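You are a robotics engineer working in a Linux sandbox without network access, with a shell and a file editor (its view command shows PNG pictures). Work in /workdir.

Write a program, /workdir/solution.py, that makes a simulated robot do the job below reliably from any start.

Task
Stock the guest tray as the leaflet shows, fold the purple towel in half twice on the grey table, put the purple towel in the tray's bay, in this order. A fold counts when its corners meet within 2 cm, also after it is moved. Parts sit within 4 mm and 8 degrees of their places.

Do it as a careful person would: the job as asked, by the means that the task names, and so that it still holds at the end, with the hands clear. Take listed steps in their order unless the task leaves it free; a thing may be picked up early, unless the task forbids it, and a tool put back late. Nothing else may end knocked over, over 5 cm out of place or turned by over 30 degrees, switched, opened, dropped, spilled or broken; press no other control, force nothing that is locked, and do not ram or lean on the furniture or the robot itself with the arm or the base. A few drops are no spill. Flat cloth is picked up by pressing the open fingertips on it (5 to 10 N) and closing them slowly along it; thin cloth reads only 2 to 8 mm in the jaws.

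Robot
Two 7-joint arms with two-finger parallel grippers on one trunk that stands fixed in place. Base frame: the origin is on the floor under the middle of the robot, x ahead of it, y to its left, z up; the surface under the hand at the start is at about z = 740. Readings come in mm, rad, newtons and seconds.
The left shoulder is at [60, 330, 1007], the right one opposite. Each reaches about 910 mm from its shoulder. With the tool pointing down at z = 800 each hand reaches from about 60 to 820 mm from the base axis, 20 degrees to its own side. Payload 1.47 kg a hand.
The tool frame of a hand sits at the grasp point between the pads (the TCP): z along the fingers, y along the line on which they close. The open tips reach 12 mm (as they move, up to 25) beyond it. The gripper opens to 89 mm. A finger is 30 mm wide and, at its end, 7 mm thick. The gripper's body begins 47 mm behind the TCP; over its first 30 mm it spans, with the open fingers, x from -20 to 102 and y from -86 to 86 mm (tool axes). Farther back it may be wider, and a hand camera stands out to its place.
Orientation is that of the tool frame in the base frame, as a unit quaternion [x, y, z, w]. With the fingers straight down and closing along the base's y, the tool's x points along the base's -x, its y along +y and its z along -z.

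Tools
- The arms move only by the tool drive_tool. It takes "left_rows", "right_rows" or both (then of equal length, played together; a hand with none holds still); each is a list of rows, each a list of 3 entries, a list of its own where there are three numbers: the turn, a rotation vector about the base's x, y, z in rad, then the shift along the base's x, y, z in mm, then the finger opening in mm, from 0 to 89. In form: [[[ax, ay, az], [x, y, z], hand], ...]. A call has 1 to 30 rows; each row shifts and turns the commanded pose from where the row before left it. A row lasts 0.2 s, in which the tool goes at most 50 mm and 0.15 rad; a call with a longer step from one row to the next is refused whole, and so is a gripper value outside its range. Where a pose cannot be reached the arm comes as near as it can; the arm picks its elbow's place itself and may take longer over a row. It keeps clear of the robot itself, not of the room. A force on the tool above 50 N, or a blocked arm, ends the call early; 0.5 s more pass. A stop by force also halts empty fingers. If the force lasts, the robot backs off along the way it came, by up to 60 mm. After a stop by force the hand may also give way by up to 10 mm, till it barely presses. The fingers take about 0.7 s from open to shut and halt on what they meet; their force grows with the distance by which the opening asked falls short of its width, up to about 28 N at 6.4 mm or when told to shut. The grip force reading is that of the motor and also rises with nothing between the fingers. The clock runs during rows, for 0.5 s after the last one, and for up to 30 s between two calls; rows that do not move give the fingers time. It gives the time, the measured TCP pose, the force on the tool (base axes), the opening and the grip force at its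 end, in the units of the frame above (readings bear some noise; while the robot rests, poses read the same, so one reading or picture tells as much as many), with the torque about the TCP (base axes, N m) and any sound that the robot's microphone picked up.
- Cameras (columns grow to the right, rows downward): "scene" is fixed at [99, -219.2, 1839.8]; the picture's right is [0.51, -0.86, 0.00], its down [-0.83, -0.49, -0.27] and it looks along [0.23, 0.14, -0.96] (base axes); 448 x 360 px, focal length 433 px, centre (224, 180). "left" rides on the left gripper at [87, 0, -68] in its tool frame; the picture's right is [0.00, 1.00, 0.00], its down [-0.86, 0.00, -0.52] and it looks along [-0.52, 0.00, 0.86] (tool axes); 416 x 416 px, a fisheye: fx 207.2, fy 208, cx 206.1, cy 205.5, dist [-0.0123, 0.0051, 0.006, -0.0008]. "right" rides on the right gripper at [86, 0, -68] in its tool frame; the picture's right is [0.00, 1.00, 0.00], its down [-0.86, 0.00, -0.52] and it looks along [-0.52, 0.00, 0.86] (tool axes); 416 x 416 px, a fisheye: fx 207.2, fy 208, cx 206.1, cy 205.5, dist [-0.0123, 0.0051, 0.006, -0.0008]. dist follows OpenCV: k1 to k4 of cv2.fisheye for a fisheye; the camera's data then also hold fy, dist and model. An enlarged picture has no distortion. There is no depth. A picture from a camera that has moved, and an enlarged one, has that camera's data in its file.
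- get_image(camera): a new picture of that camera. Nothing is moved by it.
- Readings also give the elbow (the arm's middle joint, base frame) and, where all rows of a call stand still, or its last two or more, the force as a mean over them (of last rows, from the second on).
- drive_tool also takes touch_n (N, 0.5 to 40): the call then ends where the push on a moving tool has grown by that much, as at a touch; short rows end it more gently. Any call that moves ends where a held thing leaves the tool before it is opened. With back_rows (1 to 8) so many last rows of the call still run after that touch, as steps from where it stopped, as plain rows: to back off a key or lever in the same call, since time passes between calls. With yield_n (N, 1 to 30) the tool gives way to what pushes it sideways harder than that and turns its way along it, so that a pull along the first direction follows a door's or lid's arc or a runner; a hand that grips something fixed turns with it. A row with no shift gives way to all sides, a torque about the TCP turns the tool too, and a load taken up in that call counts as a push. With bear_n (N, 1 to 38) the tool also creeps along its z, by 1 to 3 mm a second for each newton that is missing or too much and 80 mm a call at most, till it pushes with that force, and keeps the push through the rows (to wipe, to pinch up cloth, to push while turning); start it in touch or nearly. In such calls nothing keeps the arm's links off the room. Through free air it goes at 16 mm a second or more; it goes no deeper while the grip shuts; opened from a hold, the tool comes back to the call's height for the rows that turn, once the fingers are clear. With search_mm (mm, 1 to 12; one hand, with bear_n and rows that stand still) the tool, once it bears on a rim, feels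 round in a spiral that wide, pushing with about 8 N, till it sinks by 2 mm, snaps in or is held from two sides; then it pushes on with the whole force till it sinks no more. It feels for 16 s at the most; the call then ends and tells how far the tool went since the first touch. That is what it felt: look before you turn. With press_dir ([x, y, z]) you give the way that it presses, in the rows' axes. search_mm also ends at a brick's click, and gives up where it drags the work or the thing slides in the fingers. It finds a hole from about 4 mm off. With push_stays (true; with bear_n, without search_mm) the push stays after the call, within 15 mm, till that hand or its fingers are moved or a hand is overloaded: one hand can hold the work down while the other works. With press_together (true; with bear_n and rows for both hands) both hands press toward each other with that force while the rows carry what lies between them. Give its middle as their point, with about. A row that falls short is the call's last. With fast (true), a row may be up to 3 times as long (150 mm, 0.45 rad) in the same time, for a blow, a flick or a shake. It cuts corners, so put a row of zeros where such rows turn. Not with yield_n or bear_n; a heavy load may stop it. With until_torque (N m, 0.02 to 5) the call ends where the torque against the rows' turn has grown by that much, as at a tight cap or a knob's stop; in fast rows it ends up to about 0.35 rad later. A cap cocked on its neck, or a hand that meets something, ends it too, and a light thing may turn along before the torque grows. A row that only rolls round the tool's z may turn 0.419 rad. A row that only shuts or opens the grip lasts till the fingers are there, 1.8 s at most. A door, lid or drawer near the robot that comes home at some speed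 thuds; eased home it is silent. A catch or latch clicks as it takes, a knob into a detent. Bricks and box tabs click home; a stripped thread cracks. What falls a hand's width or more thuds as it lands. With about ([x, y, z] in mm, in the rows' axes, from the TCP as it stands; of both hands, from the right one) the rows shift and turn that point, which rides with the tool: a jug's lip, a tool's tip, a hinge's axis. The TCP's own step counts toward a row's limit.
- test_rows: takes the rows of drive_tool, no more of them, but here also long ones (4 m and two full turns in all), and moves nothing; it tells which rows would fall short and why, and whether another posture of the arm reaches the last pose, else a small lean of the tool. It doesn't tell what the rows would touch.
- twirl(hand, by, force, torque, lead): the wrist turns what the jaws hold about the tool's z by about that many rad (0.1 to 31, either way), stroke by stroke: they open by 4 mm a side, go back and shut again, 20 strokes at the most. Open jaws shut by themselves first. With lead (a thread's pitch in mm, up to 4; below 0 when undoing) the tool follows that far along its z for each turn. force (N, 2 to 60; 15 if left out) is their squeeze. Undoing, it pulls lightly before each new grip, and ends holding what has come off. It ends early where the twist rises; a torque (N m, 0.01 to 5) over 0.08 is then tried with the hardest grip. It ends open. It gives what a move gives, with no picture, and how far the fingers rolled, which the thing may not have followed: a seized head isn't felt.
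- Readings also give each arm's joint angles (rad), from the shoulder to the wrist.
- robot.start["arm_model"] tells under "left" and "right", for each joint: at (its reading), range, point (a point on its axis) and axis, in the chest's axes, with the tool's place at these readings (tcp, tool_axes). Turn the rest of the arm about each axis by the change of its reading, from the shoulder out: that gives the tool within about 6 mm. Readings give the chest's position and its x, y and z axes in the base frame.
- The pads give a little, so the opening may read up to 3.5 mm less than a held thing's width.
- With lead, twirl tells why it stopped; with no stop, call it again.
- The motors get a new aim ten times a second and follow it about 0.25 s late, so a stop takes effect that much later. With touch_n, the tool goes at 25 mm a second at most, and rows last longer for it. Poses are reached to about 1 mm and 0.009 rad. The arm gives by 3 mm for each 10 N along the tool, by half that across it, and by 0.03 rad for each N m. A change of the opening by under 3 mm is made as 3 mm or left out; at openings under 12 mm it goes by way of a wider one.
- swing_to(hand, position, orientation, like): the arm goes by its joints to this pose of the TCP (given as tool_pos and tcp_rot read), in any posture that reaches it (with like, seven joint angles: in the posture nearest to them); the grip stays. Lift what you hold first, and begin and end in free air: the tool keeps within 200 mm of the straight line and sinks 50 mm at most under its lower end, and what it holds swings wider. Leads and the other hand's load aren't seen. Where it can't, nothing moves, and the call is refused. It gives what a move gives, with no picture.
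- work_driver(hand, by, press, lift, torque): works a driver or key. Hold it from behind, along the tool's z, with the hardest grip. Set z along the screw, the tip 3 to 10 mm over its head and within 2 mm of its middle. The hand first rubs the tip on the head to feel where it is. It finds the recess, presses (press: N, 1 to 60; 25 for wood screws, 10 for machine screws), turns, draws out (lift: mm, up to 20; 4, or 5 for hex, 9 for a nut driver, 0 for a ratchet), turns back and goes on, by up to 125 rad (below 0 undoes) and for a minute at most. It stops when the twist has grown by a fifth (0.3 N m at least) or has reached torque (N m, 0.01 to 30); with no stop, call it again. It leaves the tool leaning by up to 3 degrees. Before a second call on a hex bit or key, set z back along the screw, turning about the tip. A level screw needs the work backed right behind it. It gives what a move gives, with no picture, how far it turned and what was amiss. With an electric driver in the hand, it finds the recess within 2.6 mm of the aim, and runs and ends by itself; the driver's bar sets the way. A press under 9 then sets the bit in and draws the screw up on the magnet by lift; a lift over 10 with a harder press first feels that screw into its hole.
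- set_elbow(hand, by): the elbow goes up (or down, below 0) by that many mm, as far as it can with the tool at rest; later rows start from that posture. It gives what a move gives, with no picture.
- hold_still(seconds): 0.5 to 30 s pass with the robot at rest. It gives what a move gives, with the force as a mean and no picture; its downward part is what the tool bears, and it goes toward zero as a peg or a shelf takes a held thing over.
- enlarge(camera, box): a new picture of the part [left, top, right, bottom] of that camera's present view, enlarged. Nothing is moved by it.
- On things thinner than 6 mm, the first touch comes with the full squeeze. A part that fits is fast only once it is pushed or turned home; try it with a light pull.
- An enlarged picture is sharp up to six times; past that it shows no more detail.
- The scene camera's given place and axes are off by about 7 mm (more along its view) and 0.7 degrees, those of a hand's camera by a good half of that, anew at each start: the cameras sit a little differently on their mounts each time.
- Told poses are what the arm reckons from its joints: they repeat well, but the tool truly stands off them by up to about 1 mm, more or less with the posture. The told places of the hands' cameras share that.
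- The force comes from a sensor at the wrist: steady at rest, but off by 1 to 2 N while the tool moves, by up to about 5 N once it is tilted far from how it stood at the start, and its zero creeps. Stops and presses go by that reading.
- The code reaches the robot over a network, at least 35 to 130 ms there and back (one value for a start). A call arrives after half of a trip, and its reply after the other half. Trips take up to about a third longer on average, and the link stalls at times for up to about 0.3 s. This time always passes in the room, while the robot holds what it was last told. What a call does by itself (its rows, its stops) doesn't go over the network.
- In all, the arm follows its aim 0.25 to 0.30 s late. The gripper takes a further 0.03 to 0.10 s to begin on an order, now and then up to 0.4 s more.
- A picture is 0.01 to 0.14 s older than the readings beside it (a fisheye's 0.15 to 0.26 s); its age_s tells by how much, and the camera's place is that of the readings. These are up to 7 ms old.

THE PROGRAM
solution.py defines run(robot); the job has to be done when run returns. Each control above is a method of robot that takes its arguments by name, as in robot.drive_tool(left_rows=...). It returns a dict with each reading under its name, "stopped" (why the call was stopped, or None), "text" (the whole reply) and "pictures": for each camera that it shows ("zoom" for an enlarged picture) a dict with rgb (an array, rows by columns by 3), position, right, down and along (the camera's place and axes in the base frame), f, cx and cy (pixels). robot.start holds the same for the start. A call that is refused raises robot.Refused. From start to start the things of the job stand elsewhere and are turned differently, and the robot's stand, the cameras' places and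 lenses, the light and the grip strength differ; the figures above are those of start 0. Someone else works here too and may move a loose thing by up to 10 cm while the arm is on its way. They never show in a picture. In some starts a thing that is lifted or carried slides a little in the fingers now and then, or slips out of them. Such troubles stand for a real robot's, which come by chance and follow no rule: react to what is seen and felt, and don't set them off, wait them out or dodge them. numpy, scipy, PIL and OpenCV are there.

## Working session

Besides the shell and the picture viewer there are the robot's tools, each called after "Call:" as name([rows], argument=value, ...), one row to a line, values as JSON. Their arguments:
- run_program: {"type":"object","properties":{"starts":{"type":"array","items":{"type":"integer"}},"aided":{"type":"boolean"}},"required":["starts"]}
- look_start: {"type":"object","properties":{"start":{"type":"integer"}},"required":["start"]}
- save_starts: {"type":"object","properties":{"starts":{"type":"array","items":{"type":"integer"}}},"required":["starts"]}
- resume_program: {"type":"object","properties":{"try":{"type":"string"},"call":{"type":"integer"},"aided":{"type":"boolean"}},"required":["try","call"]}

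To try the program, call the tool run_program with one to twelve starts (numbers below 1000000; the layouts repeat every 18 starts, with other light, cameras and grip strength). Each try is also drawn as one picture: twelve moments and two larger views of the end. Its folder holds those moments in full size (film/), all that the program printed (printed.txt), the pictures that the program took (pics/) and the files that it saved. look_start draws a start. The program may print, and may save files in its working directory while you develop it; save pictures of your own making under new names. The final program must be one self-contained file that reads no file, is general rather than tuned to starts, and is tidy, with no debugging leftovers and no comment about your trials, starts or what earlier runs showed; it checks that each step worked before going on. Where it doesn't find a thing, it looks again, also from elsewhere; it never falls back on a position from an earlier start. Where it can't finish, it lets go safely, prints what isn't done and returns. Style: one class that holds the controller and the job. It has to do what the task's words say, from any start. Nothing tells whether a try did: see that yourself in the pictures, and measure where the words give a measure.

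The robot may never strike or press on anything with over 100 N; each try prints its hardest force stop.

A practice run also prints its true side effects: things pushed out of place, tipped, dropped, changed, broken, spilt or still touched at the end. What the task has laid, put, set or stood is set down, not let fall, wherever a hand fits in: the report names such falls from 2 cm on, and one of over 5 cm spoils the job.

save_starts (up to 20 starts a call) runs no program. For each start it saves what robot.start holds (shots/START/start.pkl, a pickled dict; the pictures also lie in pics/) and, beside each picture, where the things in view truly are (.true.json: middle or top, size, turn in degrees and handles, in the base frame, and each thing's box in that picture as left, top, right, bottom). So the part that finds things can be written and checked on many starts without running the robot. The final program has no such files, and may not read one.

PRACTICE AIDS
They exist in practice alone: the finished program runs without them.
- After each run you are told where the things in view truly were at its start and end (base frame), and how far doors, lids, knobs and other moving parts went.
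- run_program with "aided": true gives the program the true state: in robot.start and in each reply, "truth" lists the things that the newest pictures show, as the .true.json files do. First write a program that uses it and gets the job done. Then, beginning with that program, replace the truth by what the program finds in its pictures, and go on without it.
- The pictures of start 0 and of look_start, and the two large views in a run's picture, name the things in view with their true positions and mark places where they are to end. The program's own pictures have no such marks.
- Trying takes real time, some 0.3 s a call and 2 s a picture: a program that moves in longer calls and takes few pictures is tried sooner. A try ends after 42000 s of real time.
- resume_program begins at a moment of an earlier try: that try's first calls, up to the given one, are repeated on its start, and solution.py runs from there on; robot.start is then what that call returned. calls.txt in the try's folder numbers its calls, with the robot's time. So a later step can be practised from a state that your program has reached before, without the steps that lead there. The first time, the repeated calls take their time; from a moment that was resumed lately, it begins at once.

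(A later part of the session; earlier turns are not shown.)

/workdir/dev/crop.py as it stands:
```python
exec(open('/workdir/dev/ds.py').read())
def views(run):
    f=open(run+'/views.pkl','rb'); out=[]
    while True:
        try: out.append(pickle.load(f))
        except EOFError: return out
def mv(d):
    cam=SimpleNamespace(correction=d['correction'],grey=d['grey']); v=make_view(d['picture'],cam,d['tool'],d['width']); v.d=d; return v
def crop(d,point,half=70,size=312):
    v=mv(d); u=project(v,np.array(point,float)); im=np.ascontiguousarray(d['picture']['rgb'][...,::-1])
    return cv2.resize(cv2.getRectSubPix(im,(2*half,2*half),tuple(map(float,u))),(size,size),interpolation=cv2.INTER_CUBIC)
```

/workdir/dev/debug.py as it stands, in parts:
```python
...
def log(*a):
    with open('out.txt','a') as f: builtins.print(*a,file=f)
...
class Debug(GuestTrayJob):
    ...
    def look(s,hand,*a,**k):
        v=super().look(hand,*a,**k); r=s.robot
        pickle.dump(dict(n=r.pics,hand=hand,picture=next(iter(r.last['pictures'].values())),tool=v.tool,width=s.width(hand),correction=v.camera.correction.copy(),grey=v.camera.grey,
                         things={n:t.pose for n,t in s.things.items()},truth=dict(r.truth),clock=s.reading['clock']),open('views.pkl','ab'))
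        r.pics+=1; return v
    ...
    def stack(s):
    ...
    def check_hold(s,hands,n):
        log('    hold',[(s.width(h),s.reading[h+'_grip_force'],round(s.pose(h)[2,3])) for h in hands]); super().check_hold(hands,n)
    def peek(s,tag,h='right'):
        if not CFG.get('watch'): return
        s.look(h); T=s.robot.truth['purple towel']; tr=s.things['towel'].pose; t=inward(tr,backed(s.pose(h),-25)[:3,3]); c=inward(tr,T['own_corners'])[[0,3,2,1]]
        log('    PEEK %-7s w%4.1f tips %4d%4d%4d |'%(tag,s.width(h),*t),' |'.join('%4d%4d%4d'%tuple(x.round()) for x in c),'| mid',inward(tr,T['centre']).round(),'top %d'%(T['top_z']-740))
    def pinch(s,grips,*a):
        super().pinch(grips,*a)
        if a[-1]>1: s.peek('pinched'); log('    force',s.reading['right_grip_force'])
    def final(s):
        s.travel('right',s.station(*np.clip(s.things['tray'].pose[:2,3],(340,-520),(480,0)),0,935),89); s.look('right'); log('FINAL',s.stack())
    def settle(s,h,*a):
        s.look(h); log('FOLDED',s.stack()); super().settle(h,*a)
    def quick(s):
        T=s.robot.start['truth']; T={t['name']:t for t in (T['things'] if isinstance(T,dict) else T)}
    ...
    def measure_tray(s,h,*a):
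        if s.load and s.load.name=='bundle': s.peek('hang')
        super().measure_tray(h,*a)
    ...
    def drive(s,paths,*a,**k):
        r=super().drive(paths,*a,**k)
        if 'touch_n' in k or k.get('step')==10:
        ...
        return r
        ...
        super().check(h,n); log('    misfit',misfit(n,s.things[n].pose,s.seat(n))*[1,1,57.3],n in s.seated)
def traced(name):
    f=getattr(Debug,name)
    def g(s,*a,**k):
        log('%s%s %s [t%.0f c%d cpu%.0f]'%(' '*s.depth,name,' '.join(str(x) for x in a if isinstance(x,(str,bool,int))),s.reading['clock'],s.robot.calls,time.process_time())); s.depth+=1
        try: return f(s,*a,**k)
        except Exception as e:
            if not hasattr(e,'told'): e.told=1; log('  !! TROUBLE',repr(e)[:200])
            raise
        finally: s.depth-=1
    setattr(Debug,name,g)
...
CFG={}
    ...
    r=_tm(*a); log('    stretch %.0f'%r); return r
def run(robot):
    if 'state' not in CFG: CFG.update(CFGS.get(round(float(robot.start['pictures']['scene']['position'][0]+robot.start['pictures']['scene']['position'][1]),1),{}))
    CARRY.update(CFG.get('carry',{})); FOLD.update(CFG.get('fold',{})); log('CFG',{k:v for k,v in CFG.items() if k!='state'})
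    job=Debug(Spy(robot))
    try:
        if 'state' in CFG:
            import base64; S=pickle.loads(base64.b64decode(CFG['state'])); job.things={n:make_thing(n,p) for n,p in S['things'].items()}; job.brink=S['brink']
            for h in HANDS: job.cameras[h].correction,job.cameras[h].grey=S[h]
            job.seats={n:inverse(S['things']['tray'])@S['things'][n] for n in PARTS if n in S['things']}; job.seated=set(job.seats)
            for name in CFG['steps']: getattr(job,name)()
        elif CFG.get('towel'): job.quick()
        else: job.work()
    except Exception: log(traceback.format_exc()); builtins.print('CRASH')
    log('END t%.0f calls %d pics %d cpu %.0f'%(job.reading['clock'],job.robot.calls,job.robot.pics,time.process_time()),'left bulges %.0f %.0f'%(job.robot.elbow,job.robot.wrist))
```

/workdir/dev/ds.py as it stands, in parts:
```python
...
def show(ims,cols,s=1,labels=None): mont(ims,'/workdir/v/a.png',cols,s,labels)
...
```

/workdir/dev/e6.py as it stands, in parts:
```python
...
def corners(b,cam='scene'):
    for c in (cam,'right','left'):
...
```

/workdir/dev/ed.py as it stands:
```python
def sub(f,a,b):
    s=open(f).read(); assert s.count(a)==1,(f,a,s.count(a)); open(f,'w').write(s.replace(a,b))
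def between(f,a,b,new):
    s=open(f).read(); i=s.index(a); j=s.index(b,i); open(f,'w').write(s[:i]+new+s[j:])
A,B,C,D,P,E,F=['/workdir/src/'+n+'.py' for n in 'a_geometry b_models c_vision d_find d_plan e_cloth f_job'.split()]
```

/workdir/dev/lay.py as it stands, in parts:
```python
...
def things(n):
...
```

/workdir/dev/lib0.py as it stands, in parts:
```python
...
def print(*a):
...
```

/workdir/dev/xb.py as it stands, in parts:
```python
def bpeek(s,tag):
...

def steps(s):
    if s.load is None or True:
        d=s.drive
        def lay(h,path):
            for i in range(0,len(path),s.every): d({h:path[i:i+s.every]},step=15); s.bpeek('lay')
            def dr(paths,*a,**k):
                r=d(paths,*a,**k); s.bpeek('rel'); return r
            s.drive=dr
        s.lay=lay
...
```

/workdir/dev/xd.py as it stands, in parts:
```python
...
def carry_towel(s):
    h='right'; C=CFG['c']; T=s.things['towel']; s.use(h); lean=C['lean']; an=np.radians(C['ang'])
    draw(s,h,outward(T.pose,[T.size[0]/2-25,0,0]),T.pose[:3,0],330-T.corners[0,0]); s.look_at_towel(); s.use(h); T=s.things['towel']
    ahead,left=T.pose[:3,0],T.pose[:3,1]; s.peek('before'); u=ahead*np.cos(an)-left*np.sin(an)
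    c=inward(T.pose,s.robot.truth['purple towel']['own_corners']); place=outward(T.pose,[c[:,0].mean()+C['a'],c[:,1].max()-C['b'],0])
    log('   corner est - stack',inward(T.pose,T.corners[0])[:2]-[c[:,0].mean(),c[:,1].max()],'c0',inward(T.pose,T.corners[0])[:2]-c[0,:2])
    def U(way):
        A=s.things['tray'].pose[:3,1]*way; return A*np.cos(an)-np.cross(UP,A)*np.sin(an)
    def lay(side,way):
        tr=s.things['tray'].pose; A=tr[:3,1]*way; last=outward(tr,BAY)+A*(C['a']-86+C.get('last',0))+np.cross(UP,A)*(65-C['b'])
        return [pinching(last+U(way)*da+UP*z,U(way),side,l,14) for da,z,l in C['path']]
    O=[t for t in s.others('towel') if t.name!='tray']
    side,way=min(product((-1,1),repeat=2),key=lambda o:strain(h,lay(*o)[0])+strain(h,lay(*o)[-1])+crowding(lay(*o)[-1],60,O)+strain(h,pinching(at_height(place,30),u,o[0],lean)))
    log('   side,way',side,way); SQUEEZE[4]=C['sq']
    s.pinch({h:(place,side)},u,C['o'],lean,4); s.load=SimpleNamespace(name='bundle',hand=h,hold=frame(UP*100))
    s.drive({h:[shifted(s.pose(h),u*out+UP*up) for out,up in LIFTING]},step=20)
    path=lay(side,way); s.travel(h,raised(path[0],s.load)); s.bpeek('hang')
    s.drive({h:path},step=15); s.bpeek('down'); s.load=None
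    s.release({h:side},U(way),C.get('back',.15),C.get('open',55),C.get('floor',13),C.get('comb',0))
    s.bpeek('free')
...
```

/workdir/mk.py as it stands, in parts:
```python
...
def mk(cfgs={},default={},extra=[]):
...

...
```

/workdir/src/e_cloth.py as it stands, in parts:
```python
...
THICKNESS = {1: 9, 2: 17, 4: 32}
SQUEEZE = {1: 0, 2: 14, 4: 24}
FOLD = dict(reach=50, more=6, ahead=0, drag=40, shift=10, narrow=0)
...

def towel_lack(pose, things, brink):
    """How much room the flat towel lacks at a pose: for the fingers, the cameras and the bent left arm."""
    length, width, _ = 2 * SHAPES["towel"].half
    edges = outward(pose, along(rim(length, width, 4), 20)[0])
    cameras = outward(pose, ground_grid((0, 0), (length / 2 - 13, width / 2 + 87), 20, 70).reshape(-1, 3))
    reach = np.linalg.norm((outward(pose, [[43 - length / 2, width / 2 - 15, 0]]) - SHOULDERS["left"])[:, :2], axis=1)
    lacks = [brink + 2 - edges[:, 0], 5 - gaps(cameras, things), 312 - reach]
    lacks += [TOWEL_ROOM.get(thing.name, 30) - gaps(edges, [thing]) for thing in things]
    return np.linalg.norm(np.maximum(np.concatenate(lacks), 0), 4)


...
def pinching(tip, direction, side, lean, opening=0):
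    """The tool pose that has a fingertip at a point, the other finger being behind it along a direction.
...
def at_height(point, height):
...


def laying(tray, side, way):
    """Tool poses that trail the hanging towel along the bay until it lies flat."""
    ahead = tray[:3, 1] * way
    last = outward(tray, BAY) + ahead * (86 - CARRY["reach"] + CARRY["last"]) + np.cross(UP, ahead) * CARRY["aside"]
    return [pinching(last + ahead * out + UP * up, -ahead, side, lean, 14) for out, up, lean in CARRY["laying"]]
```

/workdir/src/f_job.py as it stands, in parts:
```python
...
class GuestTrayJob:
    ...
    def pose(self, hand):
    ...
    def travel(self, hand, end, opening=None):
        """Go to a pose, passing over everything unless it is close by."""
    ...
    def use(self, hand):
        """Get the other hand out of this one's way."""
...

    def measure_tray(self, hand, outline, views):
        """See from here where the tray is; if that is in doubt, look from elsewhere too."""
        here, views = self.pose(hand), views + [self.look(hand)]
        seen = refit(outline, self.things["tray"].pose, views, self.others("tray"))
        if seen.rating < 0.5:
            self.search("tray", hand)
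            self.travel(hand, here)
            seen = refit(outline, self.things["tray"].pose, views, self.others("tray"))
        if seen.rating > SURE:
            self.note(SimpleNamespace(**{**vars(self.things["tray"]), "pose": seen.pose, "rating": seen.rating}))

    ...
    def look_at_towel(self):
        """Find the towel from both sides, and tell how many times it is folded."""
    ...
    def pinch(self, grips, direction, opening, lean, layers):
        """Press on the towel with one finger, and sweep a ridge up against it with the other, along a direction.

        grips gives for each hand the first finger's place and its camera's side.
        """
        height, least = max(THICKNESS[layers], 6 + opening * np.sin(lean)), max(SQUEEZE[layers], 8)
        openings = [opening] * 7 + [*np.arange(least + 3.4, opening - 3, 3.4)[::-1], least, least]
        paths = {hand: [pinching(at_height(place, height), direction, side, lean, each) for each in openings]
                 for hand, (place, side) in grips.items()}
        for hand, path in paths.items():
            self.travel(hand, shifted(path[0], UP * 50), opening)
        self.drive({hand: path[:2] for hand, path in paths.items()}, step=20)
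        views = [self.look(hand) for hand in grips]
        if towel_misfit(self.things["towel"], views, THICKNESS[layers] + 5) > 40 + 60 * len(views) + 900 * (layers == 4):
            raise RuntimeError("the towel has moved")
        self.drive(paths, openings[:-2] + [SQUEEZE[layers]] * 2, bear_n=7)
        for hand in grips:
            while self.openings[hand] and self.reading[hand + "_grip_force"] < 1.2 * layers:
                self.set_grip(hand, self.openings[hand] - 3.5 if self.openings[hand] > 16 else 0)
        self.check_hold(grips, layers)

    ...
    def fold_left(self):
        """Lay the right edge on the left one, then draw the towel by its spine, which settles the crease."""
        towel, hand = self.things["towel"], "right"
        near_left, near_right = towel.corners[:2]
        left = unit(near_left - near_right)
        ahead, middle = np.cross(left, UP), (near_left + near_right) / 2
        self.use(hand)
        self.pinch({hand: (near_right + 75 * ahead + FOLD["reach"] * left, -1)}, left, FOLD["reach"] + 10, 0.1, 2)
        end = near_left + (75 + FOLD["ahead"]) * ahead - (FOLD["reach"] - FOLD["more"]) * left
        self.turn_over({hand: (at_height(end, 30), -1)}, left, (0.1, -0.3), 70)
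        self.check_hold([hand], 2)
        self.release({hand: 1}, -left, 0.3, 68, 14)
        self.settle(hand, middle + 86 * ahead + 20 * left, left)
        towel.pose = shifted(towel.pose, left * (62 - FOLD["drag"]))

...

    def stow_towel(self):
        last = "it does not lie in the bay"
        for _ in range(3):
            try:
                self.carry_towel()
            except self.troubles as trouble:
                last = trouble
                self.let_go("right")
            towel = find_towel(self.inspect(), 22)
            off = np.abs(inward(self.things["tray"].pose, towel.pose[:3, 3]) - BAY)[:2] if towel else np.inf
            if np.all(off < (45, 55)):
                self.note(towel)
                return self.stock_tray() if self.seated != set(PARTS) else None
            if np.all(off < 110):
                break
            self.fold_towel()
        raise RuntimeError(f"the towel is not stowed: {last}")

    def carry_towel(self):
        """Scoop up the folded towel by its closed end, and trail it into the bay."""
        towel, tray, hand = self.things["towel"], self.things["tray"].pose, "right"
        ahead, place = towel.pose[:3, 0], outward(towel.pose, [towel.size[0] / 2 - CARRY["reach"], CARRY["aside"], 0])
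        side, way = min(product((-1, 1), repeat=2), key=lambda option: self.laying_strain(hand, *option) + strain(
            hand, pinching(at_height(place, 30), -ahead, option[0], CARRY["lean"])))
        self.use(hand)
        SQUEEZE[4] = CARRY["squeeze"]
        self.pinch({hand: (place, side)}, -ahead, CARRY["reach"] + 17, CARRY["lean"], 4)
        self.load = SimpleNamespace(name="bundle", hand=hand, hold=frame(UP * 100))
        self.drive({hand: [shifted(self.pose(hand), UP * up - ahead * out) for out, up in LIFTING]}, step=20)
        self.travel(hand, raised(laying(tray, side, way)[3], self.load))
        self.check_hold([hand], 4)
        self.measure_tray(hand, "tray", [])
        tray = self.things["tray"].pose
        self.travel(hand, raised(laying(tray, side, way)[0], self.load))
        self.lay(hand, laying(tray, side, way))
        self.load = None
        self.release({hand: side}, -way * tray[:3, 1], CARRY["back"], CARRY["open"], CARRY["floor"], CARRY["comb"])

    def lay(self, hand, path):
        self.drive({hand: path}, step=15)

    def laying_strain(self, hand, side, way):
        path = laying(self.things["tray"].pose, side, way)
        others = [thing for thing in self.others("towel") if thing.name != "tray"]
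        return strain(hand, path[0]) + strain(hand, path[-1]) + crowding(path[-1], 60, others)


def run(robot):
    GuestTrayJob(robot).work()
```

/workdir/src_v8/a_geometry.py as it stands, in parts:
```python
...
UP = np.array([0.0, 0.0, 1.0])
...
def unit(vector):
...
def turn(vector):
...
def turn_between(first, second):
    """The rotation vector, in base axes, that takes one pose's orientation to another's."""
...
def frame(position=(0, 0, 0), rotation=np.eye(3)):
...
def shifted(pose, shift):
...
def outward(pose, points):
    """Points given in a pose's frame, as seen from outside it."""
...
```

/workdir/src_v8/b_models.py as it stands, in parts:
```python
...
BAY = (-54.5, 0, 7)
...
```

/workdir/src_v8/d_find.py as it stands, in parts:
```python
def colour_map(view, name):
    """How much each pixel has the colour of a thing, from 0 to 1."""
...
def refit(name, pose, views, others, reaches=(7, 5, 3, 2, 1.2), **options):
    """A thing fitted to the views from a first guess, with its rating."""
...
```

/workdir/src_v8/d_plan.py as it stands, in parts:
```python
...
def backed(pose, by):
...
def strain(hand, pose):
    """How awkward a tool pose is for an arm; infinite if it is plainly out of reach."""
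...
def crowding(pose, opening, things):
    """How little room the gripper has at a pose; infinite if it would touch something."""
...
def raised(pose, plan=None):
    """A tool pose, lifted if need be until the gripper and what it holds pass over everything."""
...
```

View /workdir/v/a.png

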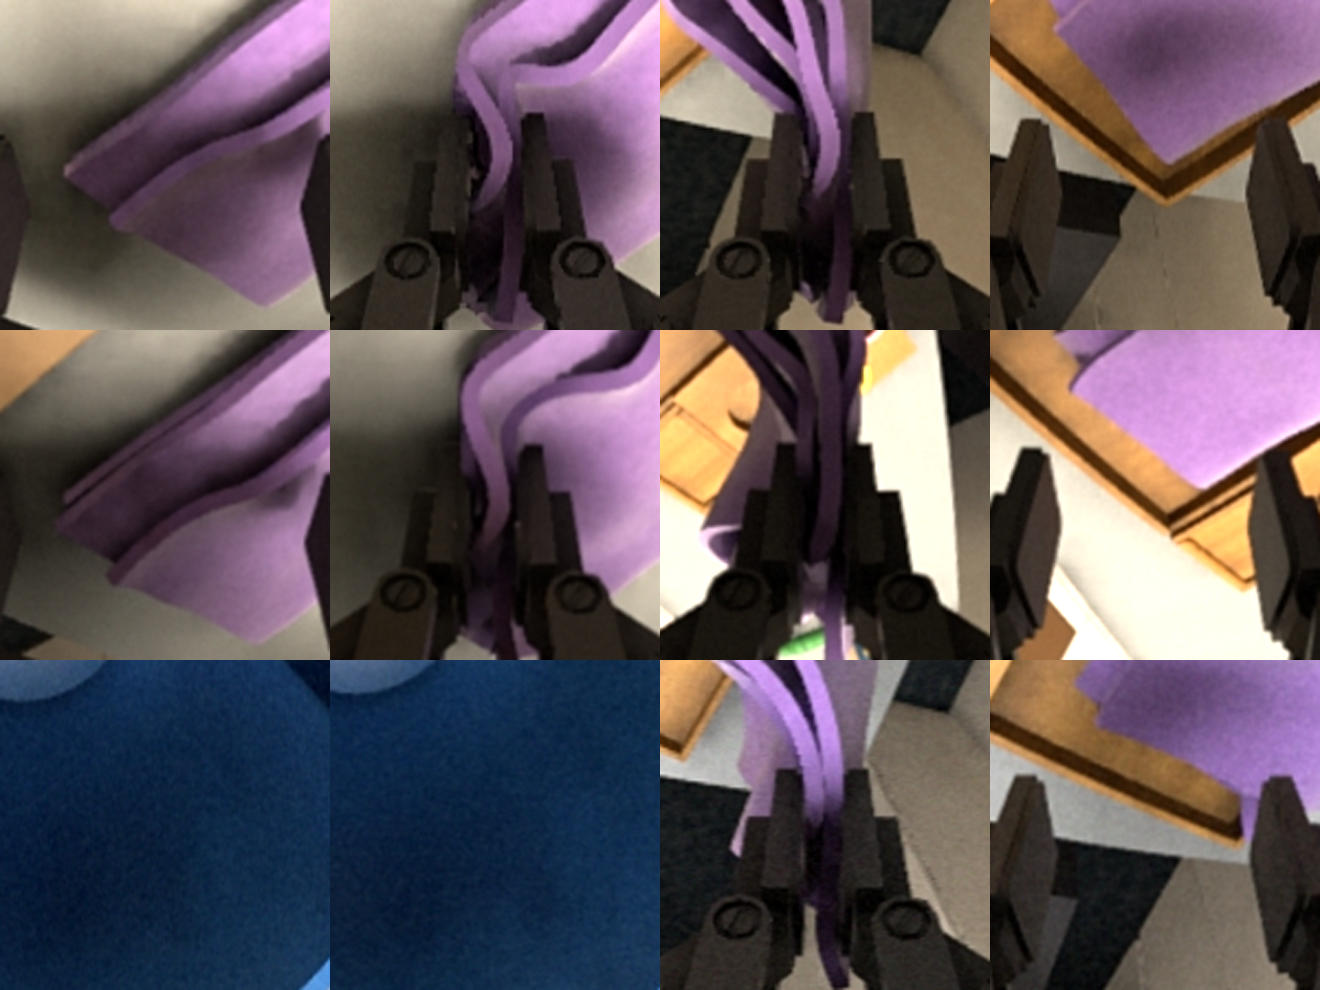

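```bash
cd /workdir && cp -r src src_v9 && cat src/d_plan.py
```

```text
# ---------------------------------------------------------------------------------------- planning

SHOULDERS = {"left": np.array([60.0, 330, 1007]), "right": np.array([60.0, -330, 1007])}
# Where the tools wait and where they look over the table from, and which way their cameras stand out.
PARKING = {"left": (300, 480, 60), "right": (340, -540, 0)}
SURVEY = {"left": ((400, 330, -90), (363, 400, 0), (363, 230, 0), (363, 60, 0), (400, 140, 90), (400, 350, 90)),
          "right": ((440, -150, 90), (430, -340, 90), (400, -400, 0), (430, -480, -90), (430, -300, -90),
                    (450, -100, -90))}
PARTS_ZONE = ((410, 240), (230, 400))
TRAY_ZONE = ((430, -400), (260, 340))
TABLE_ZONE = ((430, -20), (260, 660))
# How far below its top a flat part is gripped.
GRIP_DEPTH = {"dish": 10, "rack": 7, "soap": 16}
# The height above the table that the fingertips keep over the rim round a flat part's seat.
TIP_FLOOR = {"dish": 26, "rack": 38.5, "soap": 38.5}
# How far a part may be from its seat, sideways, in height and in angle.
PLAY = {name: np.array([3.2, 4, 0.11] if name in ("rack", "soap") else [4.5, 4.5, 0.12]) for name in PARTS}
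# The height above which nothing stands but the leaflet.
CLEAR = TABLE + 108


def pointing_down(position, camera_heading, lean=(0, 0, 0)):
    return frame(position, turn(lean) @ turn(UP * camera_heading) @ np.diag([1.0, -1, -1]))


def bearing(hand, position):
    return heading(position - SHOULDERS[hand])


def posture(hand, pose):
    """A tool's lean, and its swivel, which is 0 when the camera points away from the shoulder."""
    lean = arc_between(-UP, pose[:3, 2])
    return lean, wrap(heading(turn(-lean) @ pose[:3, 0]) - bearing(hand, pose[:3, 3]))


def glide(hand, start, end, count):
    """Poses on a straight line, turning the way round that the wrist allows."""
    (lean, swivel), (last_lean, last_swivel) = posture(hand, start), posture(hand, end)
    poses = []
    for share in np.linspace(0, 1, count + 1)[1:]:
        position = start[:3, 3] + share * (end - start)[:3, 3]
        poses.append(pointing_down(position, bearing(hand, position) + swivel + share * (last_swivel - swivel),
                                   lean + share * (last_lean - lean)))
    return poses


def backed(pose, by):
    return pose @ frame(UP * -by)


def strain(hand, pose):
    """How awkward a tool pose is for an arm; infinite if it is plainly out of reach."""
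    lean, swivel = posture(hand, pose)
    wrist = backed(pose, 250)[:3, 3] - SHOULDERS[hand]
    reach = np.hypot(*wrist[:2])
    if abs(swivel) > 2.75 or reach > 690 or np.linalg.norm(lean) > 1.3:
        return np.inf
    leaning_in = max(0, pose[:2, 2] @ wrist[:2] / reach)
    return ((swivel / 2.4) ** 4 + np.linalg.norm(lean) + 3 * lean @ lean + (max(0, reach - 620) / 50) ** 2
            + leaning_in * max(0, 450 - reach) / 25)


@lru_cache(None)
def gripper_points(opening):
    blocks = gripper_blocks(opening)
    return np.concatenate([surface_points(blocks[:4], 36), surface_points(blocks[4:], 16)])


def forearm_points(pose):
    """How far to either side the forearm may bulge out above a tool."""
    return backed(pose, 250)[:3, 3] + [[0, 125, 50], [0, -125, 50]]


def gaps(points, things):
    """The distance from each point to the nearest thing, as far as it is under 50 mm."""
    nearest = np.full(len(points), 50.0)
    for thing in things:
        local = inward(thing.pose, points)
        near = (np.abs(local) < thing.shape.half + 50).all(1)
        nearest[near] = np.minimum(nearest[near], distance(thing.shape.blocks, local[near]))
    return nearest


def crowding(pose, opening, things):
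    """How little room the gripper has at a pose; infinite if it would touch something."""
    local = gripper_points(round(opening))
    points, allowance = outward(pose, local), 5 * (local[:, 2] < -20)
    if gaps(forearm_points(pose), things).min() < 0:
        return np.inf
    floor = np.minimum(points[:, 2] - TABLE, gaps(points, [thing for thing in things if thing.name in GROUNDS]))
    side = (gaps(points, [thing for thing in things if thing.name not in GROUNDS]) - allowance / 2).min()
    if (floor - allowance).min() < 1 or side < 1.5:
        return np.inf
    return 4 * max(0, 1 - side / 14) ** 2


def grip(point, closing, down, pitch, width, depth):
    """A tool pose, pitched about its closing line, whose fingers shut on a width and reach past a point."""
    approach = turn(closing * pitch) @ down
    reach = (depth - 15 * abs(np.sin(pitch))) / np.cos(pitch)
    rotation = np.c_[np.cross(closing, approach), closing, approach]
    return frame(point + approach * (reach - fingertip(width)), rotation)


def grips(thing):
    """Ways to take a part as it lies: the tool's pose, the width met, the most room round it and how poor the hold is."""
    pose, half, found = thing.pose, thing.shape.half, []
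    if thing.name in FLAT:
        top = outward(pose, UP * half[2])
        for axis, way, aside, pitch, share in product((1, 0), (1, -1), (0, 9, -9), (0, 0.2, -0.2, 0.4, -0.4), (1, 0.7)):
            width, depth = 2 * half[axis], share * GRIP_DEPTH[thing.name]
            if share == 1 or abs(pitch) < 0.3:
                take = grip(top + aside * pose[:3, 1 - axis], way * pose[:3, axis], -pose[:3, 2], pitch, width, depth)
                found.append((take, width, 89 - width, 0.08 * abs(aside) + 8 * abs(pitch) + 8 * (1 - share) + 9 * (width > 76)))
        if thing.name == "rack":
            found += [(grip(top, way * pose[:3, 0], -pose[:3, 2], 0, 30, 4), 30, 3.5, 9) for way in (1, -1)]
    elif pose[2, 2] > 0.7:
        point, width = outward(pose, UP * (26 if thing.name == "mug" else 14)), 2 * half[0]
        for yaw, pitch in product(np.radians(np.arange(0, 360, 15)), (0, 0.4, -0.4)):
            closing = unit(np.cross(pose[:3, 2], turn(UP * yaw)[0]))
            found.append((grip(point, closing, -pose[:3, 2], pitch, width, 11 + 12 * abs(pitch)), width, 16, 0))
    else:
        point, width = outward(pose, UP * 8), 2 * half[0]
        for pitch, way, roll in product((-0.35, 0, 0.35, 0.6, 0.8, 1.0), (1, -1), (0, 0.3, -0.3)):
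            down = turn(pose[:3, 2] * roll) @ -UP
            closing, depth = way * unit(np.cross(pose[:3, 2], down)), min(half[0] - 3.5, 20) - 20 * abs(roll)
            found.append((grip(point, closing, down, way * pitch, width, depth), width, 16, 25 * abs(roll)))
    return found


def turns_of(name, pose, alike=True):
    """A pose turned about its upright; if alike, only as the part's symmetry makes it look the same."""
    step = 180 if alike and name in FLAT else 15
    return [pose @ frame(rotation=turn(UP * yaw)) for yaw in np.radians(np.arange(0, 360, step))]


def nearest_turn(name, goal, pose):
    """Of the poses that a part's symmetry makes the same as a goal, the one nearest to a pose."""
    if name in FLAT:
        return min(turns_of(name, goal), key=lambda each: np.linalg.norm(turn_between(pose, each)))
    return frame(goal[:3, 3], turn(arc_between(pose[:3, 2], goal[:3, 2])) @ pose[:3, :3])


def misfit(name, pose, goal):
    """How far a part is from a goal, sideways, in height and in angle, its symmetry set aside."""
    error = (pose - goal)[:3, 3]
    angle = np.linalg.norm(turn_between(pose, nearest_turn(name, goal, pose)))
    return np.array([np.hypot(*error[:2]), abs(error[2]), angle])


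def free_spots(name, things, shunned):
    """A few standing poses for a part on clear ground that both hands reach, the best first.

    shunned gives poses to stay away from, each with a distance.
    """
    half = SHAPES[name].half
    under = circle(np.hypot(*half[:2]) + 4, TABLE + 15)
    standing = [thing for thing in things if thing.name not in ("board", "towel")]
    rated, spots = [], []
    for x, y in product(range(330, 511, 15), range(-150, 261, 15)):
        heights = ground_height(under + [x, y, 0], things) - TABLE
        room = gaps(under + [x, y, 0], standing).min()
        reach = max(np.hypot(x - shoulder[0], y - shoulder[1]) for shoulder in SHOULDERS.values())
        if np.ptp(heights) < (5 if name in FLAT else 1) and heights.max() < 10 and room > 10 and reach < 660:
            cost = (np.ptp(heights) / 2 + (heights.max() == 4) * (1 if name in FLAT else 3) + (50 - room) / 10
                    + np.hypot(x - 390, y - 60) / 120)
            rated.append((cost, (x, y, TABLE + heights.max() + half[2])))
    for _, place in sorted(rated):
        if len(spots) < 4 and all(np.linalg.norm(pose[:3, 3] - place) > apart for pose, apart in shunned):
            spots.append(frame(place))
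            shunned = [*shunned, (spots[-1], 50)]
    return spots


def placings(plan, place, others, direct):
    """Ways to set down in its seat, or at a free spot, what a hand holds as planned, the best first.

    A round part that is held too squarely from the side to be stood up is laid down again.
    """
    options, goals, extra = [], turns_of(plan.name, place, direct), 0 if direct else 4
    if direct and plan.name in FLAT:
        others = [other for other in others if other.name not in FLAT]
    if not direct and plan.name in ROUND and plan.hold[2, 2] > -0.3:
        lying = levelled(plan.name, frame(place[:3, 3], pointing_down(UP, 0)[:3, :3] @ plan.hold[:3, :3]), others)
        goals, extra = [frame(lying[:3, 3], goal[:3, :3] @ lying[:3, :3]) for goal in goals], 14
    for goal in sorted(goals, key=lambda goal: strain(plan.hand, goal @ inverse(plan.hold)))[:16]:
        put = goal @ inverse(plan.hold)
        cost = strain(plan.hand, put) + 0.15 * abs(posture(plan.hand, put)[1] - posture(plan.hand, plan.take)[1])
        if np.isfinite(cost):
            cost += crowding(shifted(put, UP * 3), plan.width + plan.slack / 2, others)
        if np.isfinite(cost):
            cost += plan.cost + extra
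            options.append(SimpleNamespace(**{**vars(plan), "cost": cost, "goal": goal, "put": put, "direct": direct}))
    return sorted(options, key=lambda option: option.cost)


def takings(hand, thing, others):
    """Ways for a hand to take a part, the best first."""
    options, grounds = [], [other for other in others if other.name in GROUNDS]
    for take, width, room, cost in grips(thing):
        cost += strain(hand, take)
        if np.isfinite(cost):
            cost, slack = min((cost + crowding(take, width + slack, others) + (16 - slack) / 6, slack)
                              for slack in {min(16, room), min(10, room)})
        if np.isfinite(cost) and np.isfinite(crowding(shifted(take, UP), width, grounds)):
            options.append(SimpleNamespace(name=thing.name, hand=hand, cost=cost, take=take, width=width, slack=slack,
                                           hold=inverse(take) @ thing.pose))
    return sorted(options, key=lambda option: option.cost)


def raised(pose, plan=None):
    """A tool pose, lifted if need be until the gripper and what it holds pass over everything."""
    points = gripper_points(50)
    if plan:
        points = np.r_[points, outward(plan.hold, box_corners(SHAPES[plan.name].half))]
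    return shifted(pose, UP * max(0, CLEAR - outward(pose, points)[:, 2].min()))


def route(hand, start, end, plan=None):
    """Poses that lead up, across and down from one pose to another."""
    across = glide(hand, raised(start, plan), raised(end, plan), 5)
    return [raised(pose, plan) for pose in (start, *across)] + [end]
```

```bash
cd /workdir && ls runs/055_start3/film | tail -4; python3 - <<'E'
exec(open('/workdir/dev/crop.py').read())
ims=[]
for s in (3,14,1,0):
    D=views('runs/055_start%d'%s); d=D[-1]; ims.append(np.clip(crop(d,d['truth']['purple towel']['centre'],150,330)*1.2,0,255).astype('u1'))
for s in (3,14,1,0):
    f=sorted(glob.glob('runs/055_start%d/film/*'%s)); im=cv2.imread(f[-1]); ims.append(cv2.resize(im,(330,330)))
show(ims,4,1)
E
```

```text
08_128s.png
09_151s.png
10_182s.png
11_195s.png
```

View /workdir/v/a.png

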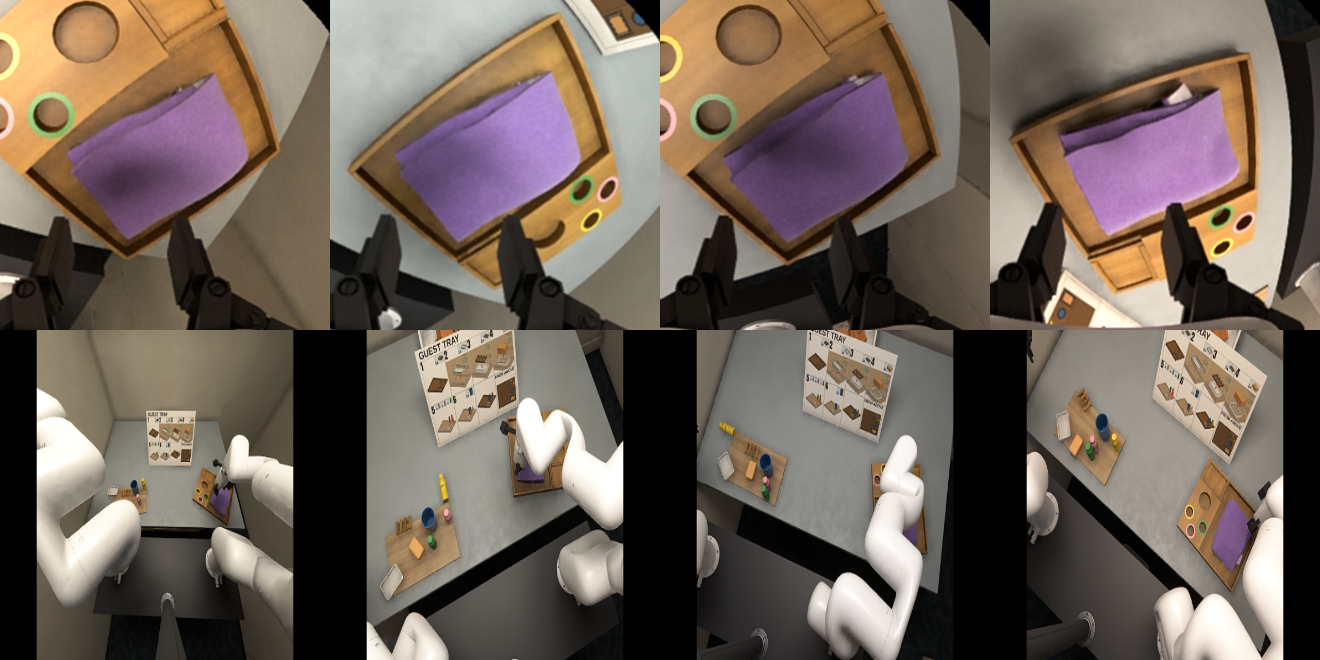

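```bash
cd /workdir && cat > dev/t30.py <<'E'
exec(open('/workdir/dev/crop.py').read())
for s in (0,3,8,10,11,1,2,12,13,14,17,35):
    D=views('runs/055_start%d'%s); d=D[-3]; v=mv(d); v.room*=cv2.dilate(colour_map(v,"towel"),np.ones((9,9)))<0.5
    P=d['things']['tray']; t=refit('tray',P,[v],[]); 
    off=[refit('tray',shifted(P,np.array(o)),[v],[]).rating for o in([25,0,0],[0,30,0],[-60,20,0],[10,-80,0],[50,50,0],[-20,-20,0])]
    print(s,'%.2f'%t.rating,(t.pose-P)[:2,3],'%.1f'%np.degrees(turn_between(P,t.pose)[2]),np.array(off))
E
python3 dev/t30.py; grep -h "side,way" runs/055*/out.txt | tr '\n' ' '
```

```text
0 0.57 [0.62 0.45] -0.0 [0.27 0.31 0.09 0.05 0.07 0.18]
3 0.80 [-0.04 -0.19] -0.1 [0.12 0.14 0.13 0.04 0.13 0.2 ]
8 0.60 [-0.11 -0.3 ] -0.0 [0.12 0.08 0.04 0.11 0.12 0.11]
10 0.80 [-0.03  0.  ] 0.1 [0.29 0.28 0.21 0.04 0.12 0.09]
11 0.55 [0.31 0.31] -0.1 [0.21 0.25 0.07 0.1  0.11 0.2 ]
1 0.70 [0.03 0.25] -0.0 [0.22 0.21 0.04 0.13 0.06 0.1 ]
2 0.66 [-0.07  0.37] 0.0 [0.39 0.22 0.04 0.15 0.1  0.23]
12 0.72 [-0.8   0.05] -0.1 [0.33 0.35 0.1  0.21 0.1  0.18]
13 0.53 [-0.2  -0.23] -0.1 [0.25 0.23 0.04 0.12 0.06 0.27]
14 0.67 [-0.34 -0.11] 0.1 [0.34 0.23 0.32 0.04 0.06 0.15]
17 0.70 [0.41 0.62] 0.0 [0.33 0.15 0.04 0.18 0.03 0.11]
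35 0.70 [-1.38  0.21] -0.2 [0.35 0.19 0.04 0.18 0.04 0.1 ]
   side,way 1 1    side,way 1 -1    side,way 1 -1    side,way 1 1    side,way 1 1    side,way 1 1    side,way 1 1    side,way 1 -1    side,way 1 1    side,way 1 -1    side,way 1 -1    side,way 1 1 
```

```bash
cd /workdir && for r in 054 055; do for d in runs/${r}_start*; do echo "$(head -1 $d/out.txt | grep -o "'fold': {.*}" | cut -c9-) $(grep -m1 HALF $d/out.txt | sed 's/.*c0 err//') $(grep -m1 'SPREAD' $d/out.txt | sed 's/.*c0 err [^]]*]//' | cut -c1-62)"; done | sort; done
```

```text
{'ahead': -3, 'shift': 14, 'more': 8}}  [ 1.2 10.8] HALF left [ 1. 11. 10.] right [-7. 11. 13.] top 21 FOLDED   0,  0, 3   0, 11, 7  -2, 19,12   2, 11,26 top 33 SPRE
{'ahead': -3, 'shift': 14, 'more': 8}}  [ 2.5 13. ] HALF left [ 3. 14.  9.] right [-10.  14.  16.] top 21 FOLDED   0,  0, 3   0, 13, 6   3, 25, 8  11, 23,25 top 35 SPRE
{'ahead': -3, 'shift': 14, 'more': 8}}  [ 2.8 13.4] HALF left [ 2. 10. 11.] right [-10.  12.  14.] top 21 FOLDED   0,  0, 3   0, 10, 8  -2, 14,14   9, 10,27 top 36 SPRE
{'ahead': -3, 'shift': 14, 'more': 8}}  [ 3.5 12.4] HALF left [ 1. 10. 11.] right [-7.  8. 16.] top 21 FOLDED   0,  0, 3   0,  9, 8  -2, 13,14   5,  5,27 top 36 SPRE
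{'ahead': -3, 'shift': 14, 'more': 8}}  [ 4.3 13. ] HALF left [ 6. 14.  8.] right [-11.  17.  14.] top 21 FOLDED   0,  0, 3   3, 13, 7  -1, 12,12   8,  7,27 top 36 SPRE
{'ahead': -3, 'shift': 14, 'more': 8}}  [ 5.7 11. ] HALF left [ 5. 10. 11.] right [-7. 11. 14.] top 20 FOLDED   0,  0, 3   4, 10, 8   0, 14,14   8,  6,28 top 38 SPRE
{'ahead': -3, 'shift': 14, 'more': 8}}  [ 6.  16.5] HALF left [ 9. 15.  8.] right [-13.  18.  11.] top 21 FOLDED   0,  0, 3   8, 16, 5   0, 19, 9  10, 17,26 top 42 SPRE
{'ahead': -3, 'shift': 14, 'more': 8}}  [ 6.1 17.2] HALF left [ 8. 17.  7.] right [-12.  20.  10.] top 21 FOLDED   0,  0, 3   6, 16, 5   3, 15,12  14, 16,27 top 40 SPRE
{'ahead': -3, 'shift': 14, 'more': 8}}  [ 6.4 15.6] HALF left [ 6. 16.  8.] right [-12.  16.  12.] top 21 FOLDED   0,  0, 3   3, 15, 6   0, 15,12  13, 14,27 top 38 SPRE
{'ahead': -3, 'shift': 14, 'more': 8}}  [ 7.2 16.6] HALF left [ 7. 16.  8.] right [-12.  17.  12.] top 21 FOLDED   0,  0, 3   4, 17, 6   0, 18,11  11, 17,27 top 40 SPRE
{'ahead': -3, 'shift': 14, 'more': 8}}  [-0.6 14.5] HALF left [ 1. 14.  9.] right [-12.  15.  12.] top 21 FOLDED   0,  0, 3   0, 13, 7  -3, 16,12   3, 10,27 top 35 SPRE
{'ahead': -3, 'shift': 14, 'more': 8}}  [-2.1  8.7] HALF left [-2. 12. 10.] right [-13.  12.  15.] top 21 FOLDED   0,  0, 3  -2, 10, 8  -7,  9,13   7,  6,30 top 35 SPRE
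{'ahead': -3, 'shift': 9, 'more': 6, 'narrow': 0}}  [-2.1  1.9] HALF left [-1.  6. 10.] right [-5.  8. 10.] top 15 FOLDED   0,  0, 3   0,  6, 9  -3, 11,17  -3, -4,27 top 38 SPRE
{'ahead': -3, 'shift': 9, 'more': 6, 'narrow': 0}}  [0.2 6.8] HALF left [ 1.  6. 10.] right [-2.  7. 10.] top 15 FOLDED   0,  0, 3   0,  5, 9  -2, 15,15  -3,  0,27 top 34 SPRE
{'ahead': -3, 'shift': 9, 'more': 6, 'narrow': 0}}  [4.5 7.5] HALF left [ 5.  8. 11.] right [-7.  9. 12.] top 17 FOLDED   0,  0, 3   3,  7, 7   2, 10,13   5, -2,27 top 36 SPRE
{'ahead': -3, 'shift': 9, 'more': 6, 'narrow': 0}}  [4.8 8.5] HALF left [ 3. 10. 11.] right [-9. 13. 12.] top 18 FOLDED   0,  0, 3   2, 10, 7   5, 13,12  10,  4,27 top 34 SPRE
{'ahead': -3, 'shift': 9, 'more': 9, 'narrow': 14}}  [ 3.5 -0.5] HALF left [ 4. -3. 14.] right [-3. 20. 15.] top 30 FOLDED   0,  0, 3   2, -2, 9  -1, -6,14   1, -9,27 top 35 SPRE
{'ahead': -3, 'shift': 9, 'more': 9, 'narrow': 14}}  [5.5 1.9] HALF left [ 6. -0. 14.] right [-2. 20. 16.] top 20 FOLDED   0,  0, 3   4,  0, 9   3,  5,14   1, -3,26 top 34 SPRE
{'ahead': -3, 'shift': 9, 'more': 9, 'narrow': 14}}  [6.5 2.5] HALF left [ 8.  1. 13.] right [-1. 22. 14.] top 21 FOLDED   0,  0, 3   6,  1, 9  -1, -1,14   0, -5,27 top 32 SPRE
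{'ahead': -3, 'shift': 9, 'more': 9, 'narrow': 14}}  [6.8 2.7] HALF left [ 8. -0. 16.] right [-3. 20. 15.] top 25 FOLDED   0,  0, 3   4,  0, 9   1, -1,14   6, -2,28 top 34 SPRE
{'ahead': -3, 'shift': 9, 'more': 9, 'narrow': 7}}  [-0.4  0.5] HALF left [ 1.  1. 14.] right [-3. 12. 13.] top 18 FOLDED   0,  0, 3  -1,  0, 9  -3,  5,14  -1, -7,27 top 32 SPRE
{'ahead': -3, 'shift': 9, 'more': 9, 'narrow': 7}}  [1.  3.2] HALF left [ 2.  1. 13.] right [-2. 15. 16.] top 20 FOLDED   0,  0, 3   1,  0, 9   3, 11,13   1,  0,27 top 38 SPRE
{'ahead': -3, 'shift': 9, 'more': 9, 'narrow': 7}}  [4.6 6.5] HALF left [ 4.  3. 12.] right [-3. 12. 15.] top 19 FOLDED   0,  0, 3   2,  2, 8   3,  9,14   2, -4,27 top 32 SPRE
{'ahead': -3, 'shift': 9, 'more': 9, 'narrow': 7}}  [6.3 7.6] HALF left [ 6.  7. 10.] right [-7. 16. 12.] top 18 FOLDED   0,  0, 3   3,  6, 6   4, 12,11   8,  3,27 top 34 SPRE
```

```bash
cd /workdir && python3 - <<'E'
exec(open('/workdir/dev/ed.py').read())
between(E,'SQUEEZE = {','def towel_lack','''SQUEEZE = {1: 0, 2: 14, 4: 0}
FOLD = dict(reach=50, more=13, ahead=0, drag=40, shift=9, narrow=9)
# The folded towel is scooped up along its diagonal, at this offset from where its four corners meet.
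DIAGONAL = np.array([0.8, -0.6, 0])
SCOOP = np.array([54.0, -38, 0])
CARRY = dict(lean=0.2, opening=79)
# How far along the diagonal and how high the fingertips go, to lift it without dragging and to lay it flat again.
LIFTING = ((16, 27), (34, 55), (44, 150))
LAYING = ((120, 170), (105, 140), (63, 82), (22, 44), (0, 32))


''')
s=open(E).read(); s=s[:s.index('def laying(')]+'''def laying(tray, side, way):
    """Tool poses that trail the hanging towel into the bay, along it one way or the other, and their direction."""
    goal = tray @ frame(BAY, turn(UP * (way * np.pi / 2 + 0.07)))
    last, direction = outward(goal, SCOOP + [-79, 65, 0]), goal[:3, :3] @ DIAGONAL
    return [pinching(last + direction * out + UP * up, direction, side, CARRY["lean"], 14) for out, up in LAYING], direction
'''; open(E,'w').write(s)
sub(F,'900 * (layers == 4)','200 * (layers == 4)')
between(F,'        self.settle(hand, middle','    def stow_towel','''        self.draw(hand, middle + 86 * ahead + 20 * left, -left * FOLD["drag"])
        towel.pose = shifted(towel.pose, left * 62)

    def draw(self, hand, place, shift):
        """Slide the folded towel with the shut fingers, which keeps its layers in line."""
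        towel = self.things["towel"]
        start = min((pinching(at_height(place, 17), unit(shift), side, 0) for side in (-1, 1)),
                    key=lambda pose: strain(hand, pose) + np.linalg.norm(turn_between(self.pose(hand), pose)))
        end = shifted(start, shift)
        if np.linalg.norm(turn_between(self.pose(hand), start)) > 0.6:
            self.travel(hand, shifted(start, UP * 50), 0)
        self.drive({hand: [shifted(start, UP * 50)] * 2}, 0)
        self.drive({hand: [start, start, end, end, shifted(end, UP * 50)]}, step=8)
        towel.pose = shifted(towel.pose, shift)

''')
between(F,'    def carry_towel','def run(robot)','''    def carry_towel(self):
        """Scoop up the folded towel by its four corners, and trail it into the bay."""
        towel, hand = self.things["towel"], "right"
        self.use(hand)
        if towel.corners[0, 0] < self.brink + 35:
            self.draw(hand, outward(towel.pose, [towel.size[0] / 2 - 25, 0, 0]),
                      towel.pose[:3, 0] * (self.brink + 70 - towel.corners[0, 0]))
            self.look_at_towel()
            self.use(hand)
        towel, others = self.things["towel"], [thing for thing in self.others("towel") if thing.name != "tray"]
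        place, direction = towel.corners[0] + towel.pose[:3, :3] @ SCOOP, towel.pose[:3, :3] @ DIAGONAL

        def cost(side, way):
            path, _ = laying(self.things["tray"].pose, side, way)
            poses = [pinching(at_height(place, 30), direction, side, CARRY["lean"]), *path]
            # Its spine should not hang over the bottles.
            return sum(strain(hand, pose) / 3 + crowding(pose, 55, others) for pose in poses) + 0.5 * way

        side, way = min(product((-1, 1), repeat=2), key=lambda option: cost(*option))
        self.pinch({hand: (place, side)}, direction, CARRY["opening"], CARRY["lean"], 4)
        self.load = SimpleNamespace(name="bundle", hand=hand, hold=frame(UP * 100))
        self.drive({hand: [shifted(self.pose(hand), direction * out + UP * up) for out, up in LIFTING]}, step=20)
        self.travel(hand, raised(laying(self.things["tray"].pose, side, way)[0][0], self.load))
        self.check_hold([hand], 4)
        self.measure_tray(hand, "tray", [], 0.42)
        path, direction = laying(self.things["tray"].pose, side, way)
        self.travel(hand, raised(path[0], self.load))
        self.drive({hand: path + path[-1:]}, step=15)
        self.load = None
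        self.release({hand: side}, direction, 0.15, 55, 13, 0)


''')
sub(F,'def measure_tray(self, hand, outline, views):','def measure_tray(self, hand, outline, views, plain=0.5):')
sub(F,'if seen.rating < 0.5:','if seen.rating < plain:')
G='/workdir/dev/debug.py'
sub(G,'''    def settle(s,h,*a):
        s.look(h); log('FOLDED',s.stack()); super().settle(h,*a)
''','''    def draw(s,h,*a):
        s.look(h); log('FOLDED',s.stack()); super().draw(h,*a)
    def release(s,sides,*a):
        if len(a)==5: s.bpeek('down'); log('   side',sides)
        super().release(sides,*a)
        if len(a)==5: s.bpeek('free')
''')
sub(G,'''        super().pinch(grips,*a)
''','''        if a[-1]==4: s.peek('before')
        super().pinch(grips,*a)
''')
sub(G,"s.peek('hang')","s.bpeek('hang')")
sub(G,"        if not CFG.get('watch'): return\n","")
s=open(G).read(); b=open('/workdir/dev/xb.py').read(); b=b[:b.index('def steps')]
s=s.replace("def traced(name):",b+"def traced(name):"); open(G,'w').write(s)
E
python3 - <<'E'
import sys; sys.path.insert(0,'/workdir')
exec(''.join(open(f).read() for f in sorted(__import__('glob').glob('/workdir/src/[a-e]_*.py'))))
for way in(-1,1):
    p,d=laying(np.eye(4),1,way); print(way,[backed(q,-25)[:3,3].round() for q in p],d)
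E
```

```text
-1 [array([-91., -68., 176.]), array([-83., -56., 146.]), array([-60., -20.,  88.]), array([-38.,  14.,  50.]), array([-26.,  33.,  38.])] [-0.54257632 -0.84000651  0.        ]
1 [array([-18.,  68., 176.]), array([-26.,  56., 146.]), array([-49.,  20.,  88.]), array([-71., -14.,  50.]), array([-83., -33.,  38.])] [0.54257632 0.84000651 0.        ]
```

```bash
cd /workdir && python3 - <<'E'
exec(open('/workdir/dev/ed.py').read())
sub(F,'''        if np.linalg.norm(turn_between(self.pose(hand), start)) > 0.6:
            self.travel(hand, shifted(start, UP * 50), 0)
        self.drive({hand: [shifted(start, UP * 50)] * 2}, 0)
''','''        self.travel(hand, shifted(start, UP * 50), 0)
''')
E
cat lg.sh last.sh; python3 -c "
from mk import mk; mk()"
```

```text
#!/bin/bash
# lg.sh run start from to : compact log
tail -n +14 runs/$1_start$2/out.txt | grep -vE "servo|grip 89|changed by as muc" | cut -c1-${5:-130} | sed -e 's/  */ /g' -e 's/ cpu[0-9]*//' -e 's/\[ /[/g' | sed -n "$3,$4p"
#!/bin/bash
# last.sh n : key lines of the last n tries
cd /workdir; for d in $(ls -d runs/* | tail -$1); do echo "== $d $(head -1 $d/out.txt | sed "s/.*\]//; s/'towel': 1//; s/[' {}]//g")$(head -1 $d/out.txt | grep -o "'\(carry\|fold\)': {[^}]*}" | sed "s/[' ]//g")"; grep -E "${2:-PEEK|lay|FINAL|TROUBLE|Error}" $d/out.txt | sed 's/\.\([] ]\)/\1/g; s/  */ /g; s/ at \[.*deg//; s/PEEK //; s/, */,/g; s/\[ /[/g'; done
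1769 solution.py
[]
```

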